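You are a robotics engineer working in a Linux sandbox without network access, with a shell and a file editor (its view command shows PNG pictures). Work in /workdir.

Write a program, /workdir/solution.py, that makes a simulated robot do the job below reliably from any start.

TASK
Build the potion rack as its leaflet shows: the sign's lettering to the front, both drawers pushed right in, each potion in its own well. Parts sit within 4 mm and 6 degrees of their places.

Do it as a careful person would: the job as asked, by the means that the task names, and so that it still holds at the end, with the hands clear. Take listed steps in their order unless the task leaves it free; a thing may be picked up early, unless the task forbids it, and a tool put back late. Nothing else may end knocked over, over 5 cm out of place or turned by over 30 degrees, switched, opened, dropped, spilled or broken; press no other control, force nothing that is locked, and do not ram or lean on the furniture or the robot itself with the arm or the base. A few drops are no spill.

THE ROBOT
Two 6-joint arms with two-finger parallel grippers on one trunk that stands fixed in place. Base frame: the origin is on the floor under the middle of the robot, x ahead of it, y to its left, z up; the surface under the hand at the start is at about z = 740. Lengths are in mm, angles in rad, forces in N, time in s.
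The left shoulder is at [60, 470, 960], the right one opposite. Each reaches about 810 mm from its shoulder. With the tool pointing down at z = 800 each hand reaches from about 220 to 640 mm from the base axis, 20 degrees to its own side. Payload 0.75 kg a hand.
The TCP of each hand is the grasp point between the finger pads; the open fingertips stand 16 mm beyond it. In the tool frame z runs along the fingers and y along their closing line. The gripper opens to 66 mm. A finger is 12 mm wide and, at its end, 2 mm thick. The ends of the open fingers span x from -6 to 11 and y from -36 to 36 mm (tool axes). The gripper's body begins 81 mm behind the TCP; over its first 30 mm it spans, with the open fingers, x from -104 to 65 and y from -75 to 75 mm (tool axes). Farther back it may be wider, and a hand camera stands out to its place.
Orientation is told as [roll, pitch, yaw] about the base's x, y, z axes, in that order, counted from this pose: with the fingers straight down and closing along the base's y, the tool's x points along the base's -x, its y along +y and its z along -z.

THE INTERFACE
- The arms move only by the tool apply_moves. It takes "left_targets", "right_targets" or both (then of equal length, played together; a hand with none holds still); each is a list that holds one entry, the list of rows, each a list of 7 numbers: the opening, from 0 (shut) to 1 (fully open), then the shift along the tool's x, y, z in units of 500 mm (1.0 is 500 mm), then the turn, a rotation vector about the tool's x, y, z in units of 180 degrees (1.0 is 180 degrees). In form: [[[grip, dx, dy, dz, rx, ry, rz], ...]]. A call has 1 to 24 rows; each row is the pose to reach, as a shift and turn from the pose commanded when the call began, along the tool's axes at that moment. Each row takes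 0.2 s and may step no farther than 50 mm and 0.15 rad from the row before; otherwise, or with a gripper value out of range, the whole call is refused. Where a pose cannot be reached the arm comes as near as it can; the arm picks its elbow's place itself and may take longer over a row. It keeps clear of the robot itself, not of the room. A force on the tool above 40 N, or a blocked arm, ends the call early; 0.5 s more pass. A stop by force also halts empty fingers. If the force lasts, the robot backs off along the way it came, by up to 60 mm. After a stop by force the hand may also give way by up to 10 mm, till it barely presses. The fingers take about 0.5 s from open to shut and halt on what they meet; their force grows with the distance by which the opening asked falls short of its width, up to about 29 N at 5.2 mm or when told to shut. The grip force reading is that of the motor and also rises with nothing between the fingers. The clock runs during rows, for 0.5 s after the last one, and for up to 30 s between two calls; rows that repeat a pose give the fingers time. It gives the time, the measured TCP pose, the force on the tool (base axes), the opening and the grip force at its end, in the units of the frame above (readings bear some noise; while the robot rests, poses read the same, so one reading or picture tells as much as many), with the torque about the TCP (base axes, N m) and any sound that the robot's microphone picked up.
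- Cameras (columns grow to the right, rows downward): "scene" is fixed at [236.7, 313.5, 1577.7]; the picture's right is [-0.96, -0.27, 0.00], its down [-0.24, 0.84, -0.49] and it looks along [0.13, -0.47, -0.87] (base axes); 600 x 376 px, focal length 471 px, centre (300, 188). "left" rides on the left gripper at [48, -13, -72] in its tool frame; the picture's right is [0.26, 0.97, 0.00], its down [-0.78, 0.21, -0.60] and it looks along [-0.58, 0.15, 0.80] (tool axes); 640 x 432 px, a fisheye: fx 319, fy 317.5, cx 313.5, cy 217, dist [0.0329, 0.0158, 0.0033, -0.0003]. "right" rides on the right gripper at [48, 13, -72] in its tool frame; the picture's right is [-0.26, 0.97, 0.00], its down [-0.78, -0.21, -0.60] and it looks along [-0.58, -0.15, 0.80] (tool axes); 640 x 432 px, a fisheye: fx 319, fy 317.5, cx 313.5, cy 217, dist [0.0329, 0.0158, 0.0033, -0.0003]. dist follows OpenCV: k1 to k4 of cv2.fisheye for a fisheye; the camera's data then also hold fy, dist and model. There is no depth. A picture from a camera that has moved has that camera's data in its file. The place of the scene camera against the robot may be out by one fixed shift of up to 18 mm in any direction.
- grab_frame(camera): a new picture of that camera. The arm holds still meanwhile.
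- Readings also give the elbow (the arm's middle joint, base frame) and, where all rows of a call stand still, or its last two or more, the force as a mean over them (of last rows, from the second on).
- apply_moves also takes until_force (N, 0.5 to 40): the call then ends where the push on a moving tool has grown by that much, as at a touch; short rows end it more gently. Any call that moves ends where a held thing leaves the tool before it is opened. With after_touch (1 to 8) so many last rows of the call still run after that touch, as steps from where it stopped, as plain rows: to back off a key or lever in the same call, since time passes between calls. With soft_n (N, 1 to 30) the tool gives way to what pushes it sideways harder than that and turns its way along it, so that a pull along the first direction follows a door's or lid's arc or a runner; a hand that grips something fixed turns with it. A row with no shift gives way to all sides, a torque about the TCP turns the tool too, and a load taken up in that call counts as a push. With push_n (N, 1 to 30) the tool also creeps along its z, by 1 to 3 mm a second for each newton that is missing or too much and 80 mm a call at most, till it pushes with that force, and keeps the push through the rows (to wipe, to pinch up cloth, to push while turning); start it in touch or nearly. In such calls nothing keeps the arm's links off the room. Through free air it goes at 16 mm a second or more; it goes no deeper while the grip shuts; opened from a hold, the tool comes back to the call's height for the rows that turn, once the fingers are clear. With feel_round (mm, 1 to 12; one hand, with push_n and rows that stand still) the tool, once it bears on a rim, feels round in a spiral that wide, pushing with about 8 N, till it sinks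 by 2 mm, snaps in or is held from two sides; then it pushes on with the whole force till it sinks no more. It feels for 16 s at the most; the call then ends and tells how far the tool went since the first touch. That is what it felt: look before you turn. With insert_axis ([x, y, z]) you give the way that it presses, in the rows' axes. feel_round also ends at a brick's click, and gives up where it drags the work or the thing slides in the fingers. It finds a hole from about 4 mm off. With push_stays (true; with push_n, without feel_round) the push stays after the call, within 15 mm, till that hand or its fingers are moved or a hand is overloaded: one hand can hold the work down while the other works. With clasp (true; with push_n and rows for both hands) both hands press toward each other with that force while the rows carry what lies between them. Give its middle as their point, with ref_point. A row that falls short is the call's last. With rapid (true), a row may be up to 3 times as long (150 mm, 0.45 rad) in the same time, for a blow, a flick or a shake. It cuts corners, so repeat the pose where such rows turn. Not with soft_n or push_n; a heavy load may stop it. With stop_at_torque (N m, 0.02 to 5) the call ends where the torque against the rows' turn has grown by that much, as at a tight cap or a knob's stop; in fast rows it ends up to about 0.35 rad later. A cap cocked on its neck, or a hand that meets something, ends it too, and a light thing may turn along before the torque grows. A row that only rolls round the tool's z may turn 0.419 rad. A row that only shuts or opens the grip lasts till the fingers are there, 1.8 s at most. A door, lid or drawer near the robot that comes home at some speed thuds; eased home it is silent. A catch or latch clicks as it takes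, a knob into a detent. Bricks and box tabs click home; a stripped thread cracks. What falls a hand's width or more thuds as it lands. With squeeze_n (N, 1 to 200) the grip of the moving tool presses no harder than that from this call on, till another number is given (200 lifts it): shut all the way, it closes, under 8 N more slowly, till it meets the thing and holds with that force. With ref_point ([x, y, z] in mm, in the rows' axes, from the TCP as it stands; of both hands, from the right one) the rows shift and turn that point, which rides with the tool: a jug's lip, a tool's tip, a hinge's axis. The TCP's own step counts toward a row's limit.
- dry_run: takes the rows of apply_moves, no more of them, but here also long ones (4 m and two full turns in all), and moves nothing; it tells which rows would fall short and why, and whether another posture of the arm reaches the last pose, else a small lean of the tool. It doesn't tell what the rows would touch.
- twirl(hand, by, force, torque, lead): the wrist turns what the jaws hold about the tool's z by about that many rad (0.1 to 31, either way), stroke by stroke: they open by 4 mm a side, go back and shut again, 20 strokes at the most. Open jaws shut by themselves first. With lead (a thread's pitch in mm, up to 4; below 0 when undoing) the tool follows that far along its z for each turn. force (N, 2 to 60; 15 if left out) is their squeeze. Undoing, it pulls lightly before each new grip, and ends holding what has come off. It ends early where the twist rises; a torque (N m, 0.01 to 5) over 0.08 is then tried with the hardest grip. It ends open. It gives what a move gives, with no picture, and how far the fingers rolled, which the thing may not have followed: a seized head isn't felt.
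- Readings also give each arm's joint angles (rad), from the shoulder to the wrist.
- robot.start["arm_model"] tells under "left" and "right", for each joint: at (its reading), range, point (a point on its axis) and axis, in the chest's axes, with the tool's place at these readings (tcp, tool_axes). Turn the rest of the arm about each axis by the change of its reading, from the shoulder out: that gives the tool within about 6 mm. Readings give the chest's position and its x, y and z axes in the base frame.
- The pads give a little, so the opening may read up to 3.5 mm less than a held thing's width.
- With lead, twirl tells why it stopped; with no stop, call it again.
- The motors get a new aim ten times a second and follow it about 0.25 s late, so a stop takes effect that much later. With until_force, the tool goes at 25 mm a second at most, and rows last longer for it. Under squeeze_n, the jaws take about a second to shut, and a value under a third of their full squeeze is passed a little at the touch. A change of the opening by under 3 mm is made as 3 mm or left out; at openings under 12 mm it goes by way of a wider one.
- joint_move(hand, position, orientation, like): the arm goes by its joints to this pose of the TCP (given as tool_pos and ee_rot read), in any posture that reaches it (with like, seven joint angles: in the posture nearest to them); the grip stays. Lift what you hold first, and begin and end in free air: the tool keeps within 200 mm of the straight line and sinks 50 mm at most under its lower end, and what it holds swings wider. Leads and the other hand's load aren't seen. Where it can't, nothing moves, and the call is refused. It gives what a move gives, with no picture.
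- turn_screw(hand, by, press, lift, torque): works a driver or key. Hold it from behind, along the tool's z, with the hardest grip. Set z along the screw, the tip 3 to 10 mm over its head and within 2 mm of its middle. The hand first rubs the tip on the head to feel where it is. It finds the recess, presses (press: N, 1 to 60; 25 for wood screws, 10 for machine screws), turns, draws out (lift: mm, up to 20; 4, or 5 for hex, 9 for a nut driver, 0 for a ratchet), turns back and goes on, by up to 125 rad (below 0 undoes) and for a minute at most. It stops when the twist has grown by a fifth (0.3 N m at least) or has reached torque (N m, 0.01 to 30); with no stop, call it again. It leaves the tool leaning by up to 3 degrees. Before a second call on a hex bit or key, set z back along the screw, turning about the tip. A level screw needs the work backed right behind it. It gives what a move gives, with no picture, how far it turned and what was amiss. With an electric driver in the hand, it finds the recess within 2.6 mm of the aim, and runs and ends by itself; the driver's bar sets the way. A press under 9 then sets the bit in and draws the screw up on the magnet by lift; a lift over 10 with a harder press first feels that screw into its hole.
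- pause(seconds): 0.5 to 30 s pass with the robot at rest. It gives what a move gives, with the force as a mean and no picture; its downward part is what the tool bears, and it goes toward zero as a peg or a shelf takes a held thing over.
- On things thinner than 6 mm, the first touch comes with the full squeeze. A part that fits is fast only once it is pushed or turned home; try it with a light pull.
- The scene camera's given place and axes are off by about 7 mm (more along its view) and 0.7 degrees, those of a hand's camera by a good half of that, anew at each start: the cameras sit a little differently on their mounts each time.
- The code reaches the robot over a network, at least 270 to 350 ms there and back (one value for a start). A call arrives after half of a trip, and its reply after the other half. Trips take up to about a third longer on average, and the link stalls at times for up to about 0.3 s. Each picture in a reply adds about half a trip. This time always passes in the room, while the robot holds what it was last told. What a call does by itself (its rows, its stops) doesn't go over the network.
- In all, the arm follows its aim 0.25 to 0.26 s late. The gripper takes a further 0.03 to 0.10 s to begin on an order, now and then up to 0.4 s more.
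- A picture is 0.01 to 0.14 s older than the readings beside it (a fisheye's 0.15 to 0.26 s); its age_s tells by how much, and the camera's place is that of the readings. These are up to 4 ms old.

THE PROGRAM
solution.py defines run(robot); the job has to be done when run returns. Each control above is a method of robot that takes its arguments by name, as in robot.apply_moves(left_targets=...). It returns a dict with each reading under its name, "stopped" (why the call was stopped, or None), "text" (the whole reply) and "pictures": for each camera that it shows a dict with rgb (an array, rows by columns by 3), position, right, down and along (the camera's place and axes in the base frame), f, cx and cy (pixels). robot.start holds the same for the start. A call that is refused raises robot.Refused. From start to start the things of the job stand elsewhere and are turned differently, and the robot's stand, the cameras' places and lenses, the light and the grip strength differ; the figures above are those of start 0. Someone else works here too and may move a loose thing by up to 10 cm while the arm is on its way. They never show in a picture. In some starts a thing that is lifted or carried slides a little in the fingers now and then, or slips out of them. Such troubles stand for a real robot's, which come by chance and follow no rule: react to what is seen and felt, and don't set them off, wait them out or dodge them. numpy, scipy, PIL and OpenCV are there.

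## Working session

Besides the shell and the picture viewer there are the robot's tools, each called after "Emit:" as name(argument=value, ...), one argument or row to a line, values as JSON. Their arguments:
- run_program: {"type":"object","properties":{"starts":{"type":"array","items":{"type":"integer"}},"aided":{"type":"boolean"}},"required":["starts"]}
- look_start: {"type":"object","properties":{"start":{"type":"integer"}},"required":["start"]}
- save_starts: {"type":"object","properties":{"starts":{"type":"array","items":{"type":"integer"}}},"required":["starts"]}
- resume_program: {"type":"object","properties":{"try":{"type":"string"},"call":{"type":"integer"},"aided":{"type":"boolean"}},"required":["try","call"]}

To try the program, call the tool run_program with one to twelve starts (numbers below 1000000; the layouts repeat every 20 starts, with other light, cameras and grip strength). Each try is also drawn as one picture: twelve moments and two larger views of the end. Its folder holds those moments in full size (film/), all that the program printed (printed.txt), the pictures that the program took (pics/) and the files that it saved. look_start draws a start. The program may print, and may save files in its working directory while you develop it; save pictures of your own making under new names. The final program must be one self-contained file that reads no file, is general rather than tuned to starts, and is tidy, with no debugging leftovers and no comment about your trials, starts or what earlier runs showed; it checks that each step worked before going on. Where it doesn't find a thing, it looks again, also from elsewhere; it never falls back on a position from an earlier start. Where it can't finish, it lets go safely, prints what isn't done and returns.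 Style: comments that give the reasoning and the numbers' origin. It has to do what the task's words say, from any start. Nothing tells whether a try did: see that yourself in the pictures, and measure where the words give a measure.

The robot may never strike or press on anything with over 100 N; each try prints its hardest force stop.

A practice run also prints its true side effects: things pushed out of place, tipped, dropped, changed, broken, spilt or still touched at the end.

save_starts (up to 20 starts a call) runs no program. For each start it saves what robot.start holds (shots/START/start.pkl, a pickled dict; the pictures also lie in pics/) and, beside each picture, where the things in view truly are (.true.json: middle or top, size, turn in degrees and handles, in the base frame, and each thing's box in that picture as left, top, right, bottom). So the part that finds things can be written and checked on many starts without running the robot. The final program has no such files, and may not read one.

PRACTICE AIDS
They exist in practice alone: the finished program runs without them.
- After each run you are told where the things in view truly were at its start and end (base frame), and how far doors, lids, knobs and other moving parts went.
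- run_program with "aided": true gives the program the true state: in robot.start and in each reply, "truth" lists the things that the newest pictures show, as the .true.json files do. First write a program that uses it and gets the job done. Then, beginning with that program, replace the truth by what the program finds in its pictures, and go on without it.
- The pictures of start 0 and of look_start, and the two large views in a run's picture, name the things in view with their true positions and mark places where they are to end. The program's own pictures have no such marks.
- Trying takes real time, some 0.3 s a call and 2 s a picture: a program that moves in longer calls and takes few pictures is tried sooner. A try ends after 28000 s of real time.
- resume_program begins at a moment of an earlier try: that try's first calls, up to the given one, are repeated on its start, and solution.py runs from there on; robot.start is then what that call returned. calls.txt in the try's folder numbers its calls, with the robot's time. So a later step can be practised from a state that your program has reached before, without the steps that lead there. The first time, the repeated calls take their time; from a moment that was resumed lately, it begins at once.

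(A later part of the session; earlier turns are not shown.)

Emit:
run_program(
  starts=[11,0],
  aided=true,
)

```text
start 11: the program ran to its end; ended at 1240 s after 636 calls; force stops 2, the hardest at 43 N; side effects: none; picture: runs/023_start11/film.png
truly, at the start (base frame, mm): stepped side middle [518.0, 226.0, 831.0], turned 0.0 degrees; bottle tread middle [376.0, 207.0, 756.0], turned 81.0 degrees; herb drawer middle [422.0, -201.0, 766.0], turned -80.0 degrees; stepped side middle [458.0, 214.0, 831.0], turned -180.0 degrees; bottle tread middle [300.0, 195.0, 756.0], turned -90.0 degrees; herb drawer middle [422.0, -298.0, 766.0], turned -105.0 degrees; drawer divider middle [488.0, 118.0, 773.0], turned -90.0 degrees; potions sign middle [521.0, -252.0, 769.0], turned -90.0 degrees; red potion middle [330.0, -289.0, 774.0], turned -102.0 degrees; yellow potion middle [328.0, -165.0, 774.0], turned -90.0 degrees; blue potion middle [303.0, -333.0, 774.0], turned -90.0 degrees; green potion middle [317.0, -210.0, 774.0], turned 57.0 degrees; potion rack plinth middle [428.0, -30.0, 764.0], turned -90.0 degrees; potion rack board middle [403.0, -30.0, 750.0], turned -90.0 degrees; potion rack leaflet middle [700.0, 52.0, 873.0], turned -90.0 degrees
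truly, at the end (base frame, mm): stepped side middle [434.0, -97.0, 837.0], turned -90.0 degrees; bottle tread middle [442.0, -31.0, 854.0], turned -90.0 degrees; herb drawer middle [408.0, 1.0, 786.0], turned -90.0 degrees; stepped side middle [433.0, 35.0, 837.0], turned -90.0 degrees; bottle tread middle [399.0, -32.0, 812.0], turned 90.0 degrees; herb drawer middle [408.0, -64.0, 786.0], turned -90.0 degrees; drawer divider middle [415.0, -31.0, 780.0], turned -90.0 degrees; potions sign middle [477.0, -31.0, 919.0], turned -90.0 degrees; red potion middle [399.0, -4.0, 835.0], turned 47.0 degrees; yellow potion middle [399.0, -59.0, 835.0], turned -23.0 degrees; blue potion middle [442.0, -4.0, 877.0], turned 65.0 degrees; green potion middle [442.0, -60.0, 877.0], turned 171.0 degrees; tea towel middle [548.0, -503.0, 760.0], its own corners [[541.0, -636.0, 741.0], [607.0, -521.0, 742.0], [491.0, -398.0, 741.0], [520.0, -588.0, 759.0]], 23% lying open
[18] the left arm stopped short: stopped in row 2 (left hand): the force on the tool passed its limit at 43 N (the readings are from after the stop); the commanded pose is now the measured one
[30] the left arm stopped short: stopped in row 7 (left hand): the force on the tool passed its limit at 40 N (the readings are from after the stop); the commanded pose is now the measured one
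[44] the fingers missed the side
[47] things have moved, so the grasp of the side has to be planned anew
[482] the red potion has slid in the fingers
[490] the red potion has slid in the fingers
[535]     seating red potion -> False [-4.9  6.  19.  -0.   0.2  0.8]
[608]     seating green potion -> False [ 0.2  4.1 21.9 -5.8  6.   0.6]
[636] the rack is built
[636] real 694 s

start 0: the program ran to its end; ended at 955 s after 497 calls; force stops 0; side effects: none; picture: runs/023_start0/film.png
truly, at the start (base frame, mm): stepped side middle [518.0, 126.0, 831.0], turned 0.0 degrees; bottle tread middle [378.0, 95.0, 756.0], turned -90.0 degrees; herb drawer middle [422.0, -301.0, 766.0], turned -80.0 degrees; stepped side middle [458.0, 114.0, 831.0], turned -180.0 degrees; bottle tread middle [277.0, 18.0, 756.0], turned -89.0 degrees; herb drawer middle [422.0, -398.0, 766.0], turned -105.0 degrees; drawer divider middle [488.0, 18.0, 773.0], turned -90.0 degrees; potions sign middle [521.0, -352.0, 769.0], turned -90.0 degrees; red potion middle [328.0, -377.0, 774.0], turned -90.0 degrees; yellow potion middle [320.0, -258.0, 774.0], turned 61.0 degrees; blue potion middle [299.0, -449.0, 774.0], turned -69.0 degrees; green potion middle [289.0, -310.0, 774.0], turned -13.0 degrees; potion rack plinth middle [428.0, -130.0, 764.0], turned -90.0 degrees; potion rack board middle [403.0, -130.0, 750.0], turned -90.0 degrees
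truly, at the end (base frame, mm): stepped side middle [434.0, -64.0, 837.0], turned -90.0 degrees; bottle tread middle [443.0, -130.0, 854.0], turned -90.0 degrees; herb drawer middle [408.0, -97.0, 786.0], turned -90.0 degrees; stepped side middle [434.0, -196.0, 837.0], turned -90.0 degrees; bottle tread middle [398.0, -130.0, 812.0], turned -90.0 degrees; herb drawer middle [408.0, -163.0, 786.0], turned -90.0 degrees; drawer divider middle [415.0, -130.0, 780.0], turned -90.0 degrees; potions sign middle [477.0, -130.0, 919.0], turned -90.0 degrees; red potion middle [398.0, -102.0, 835.0], turned 73.0 degrees; yellow potion middle [398.0, -159.0, 835.0], turned -97.0 degrees; blue potion middle [442.0, -103.0, 877.0], turned 110.0 degrees; green potion middle [443.0, -158.0, 877.0], turned 127.0 degrees; tea towel middle [548.0, -603.0, 760.0], its own corners [[542.0, -735.0, 741.0], [608.0, -621.0, 742.0], [491.0, -498.0, 741.0], [521.0, -687.0, 759.0]], 23% lying open
[67] the side isn't where it was
[497] the rack is built
[497] real 515 s
```

```bash
cd /workdir && ls && wc -l src/*.py exp/*.py && ls runs | tail -8
```

```text
exp
pics
py
runs
shots
solution.py
src
start0
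tmp
tools
   141 src/a_geom.py
   249 src/b_shapes.py
   358 src/c_vision.py
   195 src/d_arm.py
   165 src/e_bench.py
   166 src/f_plan.py
   155 src/g_route.py
   109 src/h_places.py
   137 src/i_act.py
   207 src/j_find.py
   132 src/k_seat.py
   114 src/l_stock.py
   122 src/m_job.py
    11 exp/all1.py
    19 exp/ctl.py
   136 exp/dev.py
     6 exp/one.py
    20 exp/probe.py
    37 exp/side1.py
    13 exp/signlook.py
     3 exp/snap.py
    13 exp/survey.py
     6 exp/trace.py
  2514 total
022_start19
022_start2
022_start3
022_start4
022_start6
022_start9
023_start0
023_start11
```

```bash
cd /workdir && cat src/a_geom.py src/b_shapes.py
```

```text
import collections
import functools
import itertools

import cv2
import numpy as np
from scipy.ndimage import gaussian_filter
from scipy.spatial.transform import Rotation

# ----------------------------------------------------------------------------
# Poses (4 x 4 matrices, mm) and the arms' kinematics
# ----------------------------------------------------------------------------

DEG = np.pi / 180
EX, EY, EZ = np.eye(3)
RANDOM = np.random.default_rng(0)
FINGERS_DOWN = np.diag([-1.0, 1.0, -1.0])  # the tool's axes at roll = pitch = yaw = 0


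def rot(vector):
    return cv2.Rodrigues(np.asarray(vector, float))[0]


def rotvec(matrix):
    return Rotation.from_matrix(matrix).as_rotvec()


def pose(at=(0, 0, 0), axes=None):
    result = np.eye(4)
    result[:3, 3] = at
    if axes is not None:
        result[:3, :3] = axes
    return result


def shift(x=0.0, y=0.0, z=0.0):
    return pose((x, y, z))


def turn(axis, degrees):
    return pose(axes=rot(np.asarray(axis) * degrees * DEG))


def inv(a):
    return pose(-a[:3, :3].T @ a[:3, 3], a[:3, :3].T)


def apply(a, points):
    return np.asarray(points) @ a[:3, :3].T + a[:3, 3]


def from_twist(twist):
    """The pose of a shift (mm) and a rotation vector (rad)."""
    return pose(twist[:3], rot(twist[3:]))


def to_twist(a):
    return np.concatenate([a[:3, 3], rotvec(a[:3, :3])])


def twist_map(frame):
    """Turns a small twist in a frame's axes into the same motion in the axes in which the frame is given."""
    axes = frame[:3, :3]
    return np.block([[axes, np.cross(frame[:3, 3], axes.T).T], [0 * axes, axes]])


def apart(a, b):
    """Distance (mm) and angle (degrees) between two poses."""
    twist = to_twist(inv(a) @ b)
    return np.linalg.norm(twist[:3]), np.linalg.norm(twist[3:]) / DEG


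def between(a, b, share):
    """The pose that share of the way along the straight line from a to b."""
    return a @ from_twist(to_twist(inv(a) @ b) * share)


def unit(vectors):
    return vectors / (np.linalg.norm(vectors, axis=-1, keepdims=True) + 1e-12)


def squared_up(axes):
    """The rotation nearest to a matrix of rounded axes."""
    left, _, right = np.linalg.svd(axes)
    return left @ right


# Link lengths as they follow from the joints' points in robot.start["arm_model"].
UPPER_ARM, UPPER_ARM_KINK = np.hypot(300, 60), np.arctan2(60, 300)
FOREARM, HAND = 300.0, 199.8


class Kinematics:
    """Waist, shoulder, elbow, forearm roll, wrist pitch and wrist roll of one arm."""

    def __init__(self, model, chest):
        self.shoulder = np.asarray(chest, float) + model["point"][1]
        self.hand_sign = np.sign(model["axis"][0][2])  # the left arm is the right one's mirror image
        self.limits = np.delete(np.array(model["range"]), 2, axis=0)  # the third joint is a dummy

    def frames(self, q):
        """The joints' points and axes (6 x 3 each) and the tool's pose."""
        sign = self.hand_sign
        waist = rot(EZ * sign * q[0])
        elbow = self.shoulder + waist @ rot(EY * (q[1] + UPPER_ARM_KINK)) @ EZ * UPPER_ARM
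        forearm = waist @ rot(EY * (q[1] + q[2]))
        wrist = elbow + forearm[:, 2] * FOREARM
        rolled = forearm @ rot(EZ * sign * q[3])
        tool = rolled @ rot(EY * q[4]) @ rot(EZ * sign * q[5])
        points = np.array([self.shoulder, self.shoulder, elbow, wrist, wrist, wrist])
        axes = np.array([EZ * sign, waist[:, 1], waist[:, 1], forearm[:, 2] * sign, rolled[:, 1], tool[:, 2] * sign])
        return points, axes, pose(wrist + tool[:, 2] * HAND, tool)

    def tool(self, q):
        return self.frames(q)[2]

    def jacobian(self, q):
        """The tool's twist, in its own axes, for each joint's turn."""
        points, axes, tool = self.frames(q)
        return np.hstack([np.cross(axes, tool[:3, 3] - points) @ tool[:3, :3], axes @ tool[:3, :3]]).T

    def stretch(self, tools):
        """How far the wrist is from the shoulder; the straight arm gives 606 mm."""
        return np.linalg.norm(tools[..., :3, 3] - HAND * tools[..., :3, 2] - self.shoulder, axis=-1)

    def joints(self, tools):
        """The elbow-up joint angles for one pose or a stack of poses."""
        wrist = tools[..., :3, 3] - HAND * tools[..., :3, 2] - self.shoulder
        heading = np.arctan2(wrist[..., 1], wrist[..., 0])
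        cosine = ((wrist ** 2).sum(-1) - UPPER_ARM ** 2 - FOREARM ** 2) / (2 * UPPER_ARM * FOREARM)
        bend = np.arccos(np.clip(cosine, -1, 1))
        lean = (np.arctan2(np.hypot(wrist[..., 0], wrist[..., 1]), wrist[..., 2])
                - np.arctan2(FOREARM * np.sin(bend), UPPER_ARM + FOREARM * np.cos(bend)))
        (ch, sh), (cp, sp) = ((np.cos(angle), np.sin(angle)) for angle in (heading, lean + bend))
        forearm_axes = np.stack([ch * cp, sh * cp, -sp, -sh, ch, 0 * ch, ch * sp, sh * sp, cp], -1)
        hand = forearm_axes.reshape(*heading.shape, 3, 3) @ tools[..., :3, :3]
        sign = self.hand_sign
        return np.stack([sign * heading, lean - UPPER_ARM_KINK, bend + UPPER_ARM_KINK,
                         sign * np.arctan2(hand[..., 1, 2], hand[..., 0, 2]),
                         np.arccos(np.clip(hand[..., 2, 2], -1, 1)),
                         sign * np.arctan2(hand[..., 2, 1], -hand[..., 2, 0])], -1)
from a_geom import *

# ----------------------------------------------------------------------------
# Shapes of the kit and of the gripper, built from convex solids
# ----------------------------------------------------------------------------

# Colours of faces that look up and of upright ones, as the hand cameras show them in neutral
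# light. Slots and wells are drawn as flat patches of their own, darker colour.
COLOURS = {
    "board": ((202, 151, 92), (110, 75, 38)),
    "mat": ((108, 152, 113), (108, 152, 113)),
    "bench": ((222, 180, 120), (130, 100, 62)),
    "plinth": ((209, 143, 98), (95, 52, 26)),
    "slot": ((62, 32, 20), (62, 32, 20)),
    "green": ((92, 128, 92), (50, 72, 45)),
    "wood": ((248, 206, 143), (132, 99, 58)),
    "floor": ((190, 157, 111), (132, 99, 58)),
    "hole": ((80, 57, 32), (80, 57, 32)),
    "well": ((155, 122, 80), (155, 122, 80)),
    "purple": ((150, 110, 175), (72, 43, 76)),
    "sign": ((105, 98, 88), (45, 34, 25)),
    "label": ((200, 165, 105), (142, 112, 72)),
    "cork": ((218, 168, 102), (148, 106, 56)),
    "red potion": ((195, 48, 35), (143, 38, 22)),
    "yellow potion": ((232, 183, 30), (170, 125, 18)),
    "green potion": ((68, 158, 52), (55, 105, 30)),
    "blue potion": ((62, 95, 180), (56, 66, 115)),
    "black": ((45, 42, 40), (35, 32, 30)),
}
MATERIAL = {name: index for index, name in enumerate(COLOURS)}
PATCH = 0.02  # thickness of a flat patch: it only has to win against the face under it


def box(x, y, z, material):
    """A solid is two rings of corners, joined point by point, and a material."""
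    ring = [(x[0], y[0]), (x[1], y[0]), (x[1], y[1]), (x[0], y[1])]
    return [(*p, z[0]) for p in ring], [(*p, z[1]) for p in ring], material


def about(middle, width):
    return middle - width / 2, middle + width / 2


def cone(radii, z, material, at=(0, 0), corners=20, phase=0.0):
    angles = (np.arange(corners) + phase) * 2 * np.pi / corners
    ring = np.stack([np.cos(angles), np.sin(angles), 0 * angles], 1)
    return ring * radii[0] + (*at, z[0]), ring * radii[1] + (*at, z[1]), material


def moved(where, solid):
    return apply(where, solid[0]), apply(where, solid[1]), solid[2]


class Shape:
    """A rigid thing: its faces' planes, for rays and clearances, and sample points along its edges.

    Rough solids hide what lies behind them and are kept clear of, but their edges are not measured.
    """

    def __init__(self, solids, rough=(), spacing=3.0):
        planes, first, materials, corners, edges, wires = [], [], [], [], [], []
        for index, (lower, upper, material) in enumerate([*solids, *rough]):
            count, start = len(lower), len(corners)
            points = np.vstack([lower, upper]).astype(float)
            faces = [list(range(count)), list(range(count, 2 * count))]
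            faces += [[k, (k + 1) % count, count + (k + 1) % count, count + k] for k in range(count)]
            first.append(len(planes))
            materials.append(MATERIAL[material])
            corners.extend(points)
            bordering = {}
            for face in faces:
                middle = points[face].mean(0)
                normal = unit(np.cross(points[face] - middle, np.roll(points[face], -1, 0) - middle).sum(0))
                normal *= np.sign(normal @ (middle - points.mean(0)))
                planes.append([*normal, -normal @ middle])
                for pair in zip(face, face[1:] + face[:1]):
                    bordering.setdefault(tuple(sorted(pair)), []).append(normal)
            for (a, b), normals in bordering.items():
                length = np.linalg.norm(points[a] - points[b])
                wires.extend(np.linspace(points[a], points[b], int(length / 7) + 2))
                samples = int(min(length / spacing, 10 + length / (3 * spacing)) + 0.5) if index < len(solids) else 0
                edges += [(start + a, start + b, (k + 0.5) / samples, index, *normals[0], *normals[1])
                          for k in range(samples)]
        self.planes, self.first = np.array(planes), np.array(first)
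        self.materials, self.corners = np.array(materials), np.array(corners)
        self.wires = np.array(wires)[np.unique(np.round(np.array(wires) / 3), axis=0, return_index=True)[1]]
        self.is_rough = np.arange(len(first)) >= len(solids)
        self.low, self.high = self.corners.min(0), self.corners.max(0)
        self.middle, self.radius = (self.low + self.high) / 2, np.linalg.norm(self.high - self.low) / 2
        edges = np.array(edges).reshape(-1, 10)
        self._set_edges(edges)
        self._set_edges(edges[self._showing(edges[:, 3].astype(int))])

    def _set_edges(self, edges):
        self.edges = edges
        a, b = self.corners[edges[:, 0].astype(int)], self.corners[edges[:, 1].astype(int)]
        self.points, self.tangents = a + (b - a) * edges[:, 2:3], unit(b - a)
        self.normals = edges[:, 4:7], edges[:, 7:10]

    def _showing(self, owners):
        """Drops the seams where two solids of one material merge into a flat face."""
        first, second = self.normals
        filled = np.ones(len(owners), int)
        for a, b in (1, 1), (1, -1), (-1, 1):
            inside = self.gaps(self.points + 0.004 * (a * first + b * second)) < 0
            filled += (inside & (self.materials == self.materials[owners, None])).any(1)
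        return filled % 2 == 1

    def gaps(self, points):
        """Each point's distance from each solid (never overrated); below 0 inside it."""
        return np.maximum.reduceat(points @ self.planes[:, :3].T + self.planes[:, 3], self.first, axis=1)

    def cast(self, origin, rays):
        """The depth at which each ray enters the shape, the solid and the face's normal there."""
        slope = rays.astype(np.float32) @ self.planes[:, :3].T.astype(np.float32)
        slope[slope == 0] = 1e-9
        depth = -(self.planes[:, :3] @ origin + self.planes[:, 3]).astype(np.float32) / slope
        entries = np.where(slope < 0, depth, -np.inf)
        enter = np.maximum.reduceat(entries, self.first, axis=1)
        leave = np.minimum.reduceat(np.where(slope > 0, depth, np.inf), self.first, axis=1)
        enter[(enter > leave) | (enter < 0)] = np.inf
        solid = enter.argmin(1)
        nearest = enter[np.arange(len(rays)), solid]
        return nearest, solid, self.planes[(entries == nearest[:, None]).argmax(1), :3]


# All of the kit's measures were taken from close hand-camera pictures. Every part is described
# as it stands in the finished rack: x to the back, y to the left, z up from its lowest face.

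PLAY = 0.8  # by so much slots, holes and wells are wider than what goes into them
PLATE = 8.0  # thickness of the sides and the divider
PLINTH_TOP = 20.0
SIDE_Y, WELL_Y = 66.0, 28.0
WELL_FLOOR = 5.0  # the wood left under a well


def plinth_solids(top=PLINTH_TOP, side_y=SIDE_Y, width=PLATE + PLAY, slot0=-30.4, slot1=40.4, mid0=-35.4, mid1=9.4,
                  rib0=23.0, rib1=28.0, rib_y=58.0):
    patch = top, top + PATCH
    return [box((-80, 80), (-95, 95), (0, top), "plinth"),
            box((rib0, rib1), (-rib_y, rib_y), (top, 30), "plinth"),
            box((mid0, mid1), about(0, width), patch, "slot"),
            *(box((slot0, slot1), about(y, width), patch, "slot") for y in (-side_y, side_y))]


def side_solids(tab0=-36.0, tab1=34.0, foot=14.0, low=50.0, high=92.0, step=-12.0, post=32.0, peg0=-35.0, peg1=9.0,
                peg=14.0, peg_h=12.0, fork=44.0, fork_w=6.8, fork_z=152.0, plate=PLATE):
    y = about(0, plate)
    return [box((tab0, tab1), y, (0, foot), "green"),
            box((-56, step), y, (foot, low), "green"),
            box((step, post), y, (foot, high), "green"),
            box((post, 56), y, (foot, fork_z), "green"),
            box(about(peg0, peg), y, (low, low + peg_h), "green"),
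            box(about(peg1, peg), y, (high, high + peg_h), "green"),
            box((post, fork - fork_w / 2), y, (fork_z, 164), "green"),
            box((fork + fork_w / 2, 56), y, (fork_z, 164), "green")]


def divider_solids(tab0=-22.0, tab1=22.0, foot=14.0, top=49.0, plate=PLATE):
    y = about(0, plate)
    return [box((tab0, tab1), y, (0, foot), "green"), box((-35, 35), y, (foot, top), "green")]


def tread_solids(hole_y=SIDE_Y, hole_l=14.8, hole_w=8.8, well_y=WELL_Y, well_r=11.8):
    patch = 14, 14 + PATCH
    return [box((-21, 21), (-83, 83), (0, 14), "wood"),
            *(box(about(0, hole_l), about(y, hole_w), z, "hole") for y in (-hole_y, hole_y) for z in (patch, (-PATCH, 0))),
            *(cone((well_r, well_r), patch, "well", (0, y), 12) for y in (-well_y, well_y))]


def sign_solids():
    """The top is half an ellipse. Two notches straddle the sides' posts."""
    angles = np.linspace(0, np.pi, 11)
    outline = [(88, 8), *zip(88 * np.cos(angles), 25.5 + 14.5 * np.sin(angles)), (-88, 8)]
    notch = about(SIDE_Y, PLATE + PLAY)
    return [([(-3, y, z) for y, z in outline], [(3, y, z) for y, z in outline], "sign"),
            *(box((-3, 3), y, (0, 8), "sign") for y in ((-88, -notch[1]), (-notch[0], notch[0]), (notch[1], 88))),
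            box((-3 - PATCH, -3), (-55, 55), (5, 32), "label")]


def drawer_solids(back=42.0, half=28.2, wall=3.0, rim=31.0, front0=-30.0, front1=-25.0, front_y=28.2, front_z=34.0,
                  knob=-43.0, neck=-36.0, knob_r=6.0, neck_r=3.3, knob_z=18.0, floor=3.0):
    forward = shift(z=knob_z) @ turn(EY, 90)
    return [box((front1, back), (-half, wall - half), (0, rim), "wood"),
            box((front1, back), (half - wall, half), (0, rim), "wood"),
            box((back - wall, back), (wall - half, half - wall), (0, rim), "wood"),
            box((front0, front1), (-front_y, front_y), (0, front_z), "purple"),
            moved(forward, cone((knob_r, knob_r), (knob, neck), "wood", corners=14)),
            moved(forward, cone((neck_r, neck_r), (neck, front0), "wood", corners=12)),
            box((front1, back - wall), (wall - half, half - wall), (0, floor), "floor")]


def potion_solids(name, body=11.0, belly=28.0, r1=9.3, z1=33.0, neck=4.8, z2=37.5, z3=44.0, cork=4.6):
    return [cone((body, body), (0, belly), name), cone((body, r1), (belly, z1), name),
            cone((r1, neck), (z1, z2), name), cone((neck, neck), (z2, z3), name, corners=10),
            cone((cork, cork), (z3, 50), "cork", corners=10)]


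# The pairs of rails on the board: the plate that they hold upright, their middle, its yaw and their length.
RAILS = (("side", 30, 244, 90, 80), ("side", 90, 256, 90, 80), ("divider", 60, 148, 0, 52), ("sign", 93, -222, 0, 180))


def board_solids():
    """The board, with its rails and the stops at the plinth's corners."""
    rails = []
    for name, x, y, yaw, length in RAILS:
        where, half = shift(x, y) @ turn(EZ, yaw + 90 * (name == "sign")), 6 if name == "sign" else 7
        rails += [moved(where, box(about(0, length), about(side * half, 5), (0, 12), "wood")) for side in (-1, 1)]
    stops = [box(about(x * 73, 28), about(y * 88, 28), (0, 8), "wood") for x in (-1, 1) for y in (-1, 1)]
    return [box((-175, 125), (-330, 330), (-8, 0), "board")], rails + stops


def unexplored_solids():
    """Where loose parts may stand before they have been seen; a side, the tallest, is 164 mm high."""
    return [box((-200, 140), (-360, 360), (0, 170), "wood")]


def ground_solids():
    return [box((-210, 160), (-270, 270), (-9, -8), "mat"), box((-230, 420), (-900, 550), (-50, -9), "bench")]


def surroundings_solids():
    """Room that is left alone, in the rack's frame: the bench, the leaflet's place and a towel's."""
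    leaflet = [box((back, 420), (-480, 480), (z, z), "wood")[0] for back, z in ((140, -9), (280, 270))]
    return [box((-260, 420), (-700, 700), (-60, -9), "wood"), (*leaflet, "wood"), box((40, 240), (-640, -345), (-9, 70), "wood")]


def stand_solids():
    """The robot's own stand, from the shoulders, as dry runs tell it (115 mm ahead, 127 below), with 10 mm to spare."""
    return [box((-400, 125), (-800, 800), (-300, -117), "black")]


def finger_solids(a0=-0.6, a1=9.3, tip=16.0, i0=-0.3, o0=1.3, b0=-13.2, b1=16.8, i1=3.1, o1=15.9, side=1):
    """One finger in the tool's frame with the gripper shut: the measured wedge and the rough rest."""
    def ring(x, y, z):
        return [(a, side * b, c) for a, b, c in box(x, y, (z, z), "black")[0]]

    end, middle = ring((a0, a1), (i0, o0), tip), ring((b0, b1), (i1, o1), -20)
    knuckle = ring((-27, 27), (5, 27), -50)
    return [(end, middle, "black")], [(middle, knuckle, "black"),
                                      (ring((-31, 33), (5, 29), -50), ring((-31, 33), (5, 29), -81), "black")]


def palm_solids(hand_sign):
    """Crossbar, wrist, the large camera block and the small camera, in the tool's frame."""
    return [box((-36, 26), (-75, 75), (-112, -81), "black"),
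            box((-36, 32), (-30, 30), (-225, -112), "black"),
            box((-106, -36), (-34, 34), (-138, -86), "black"),
            box((26, 66), about(13 * hand_sign, 26), (-98, -70), "black")]
```

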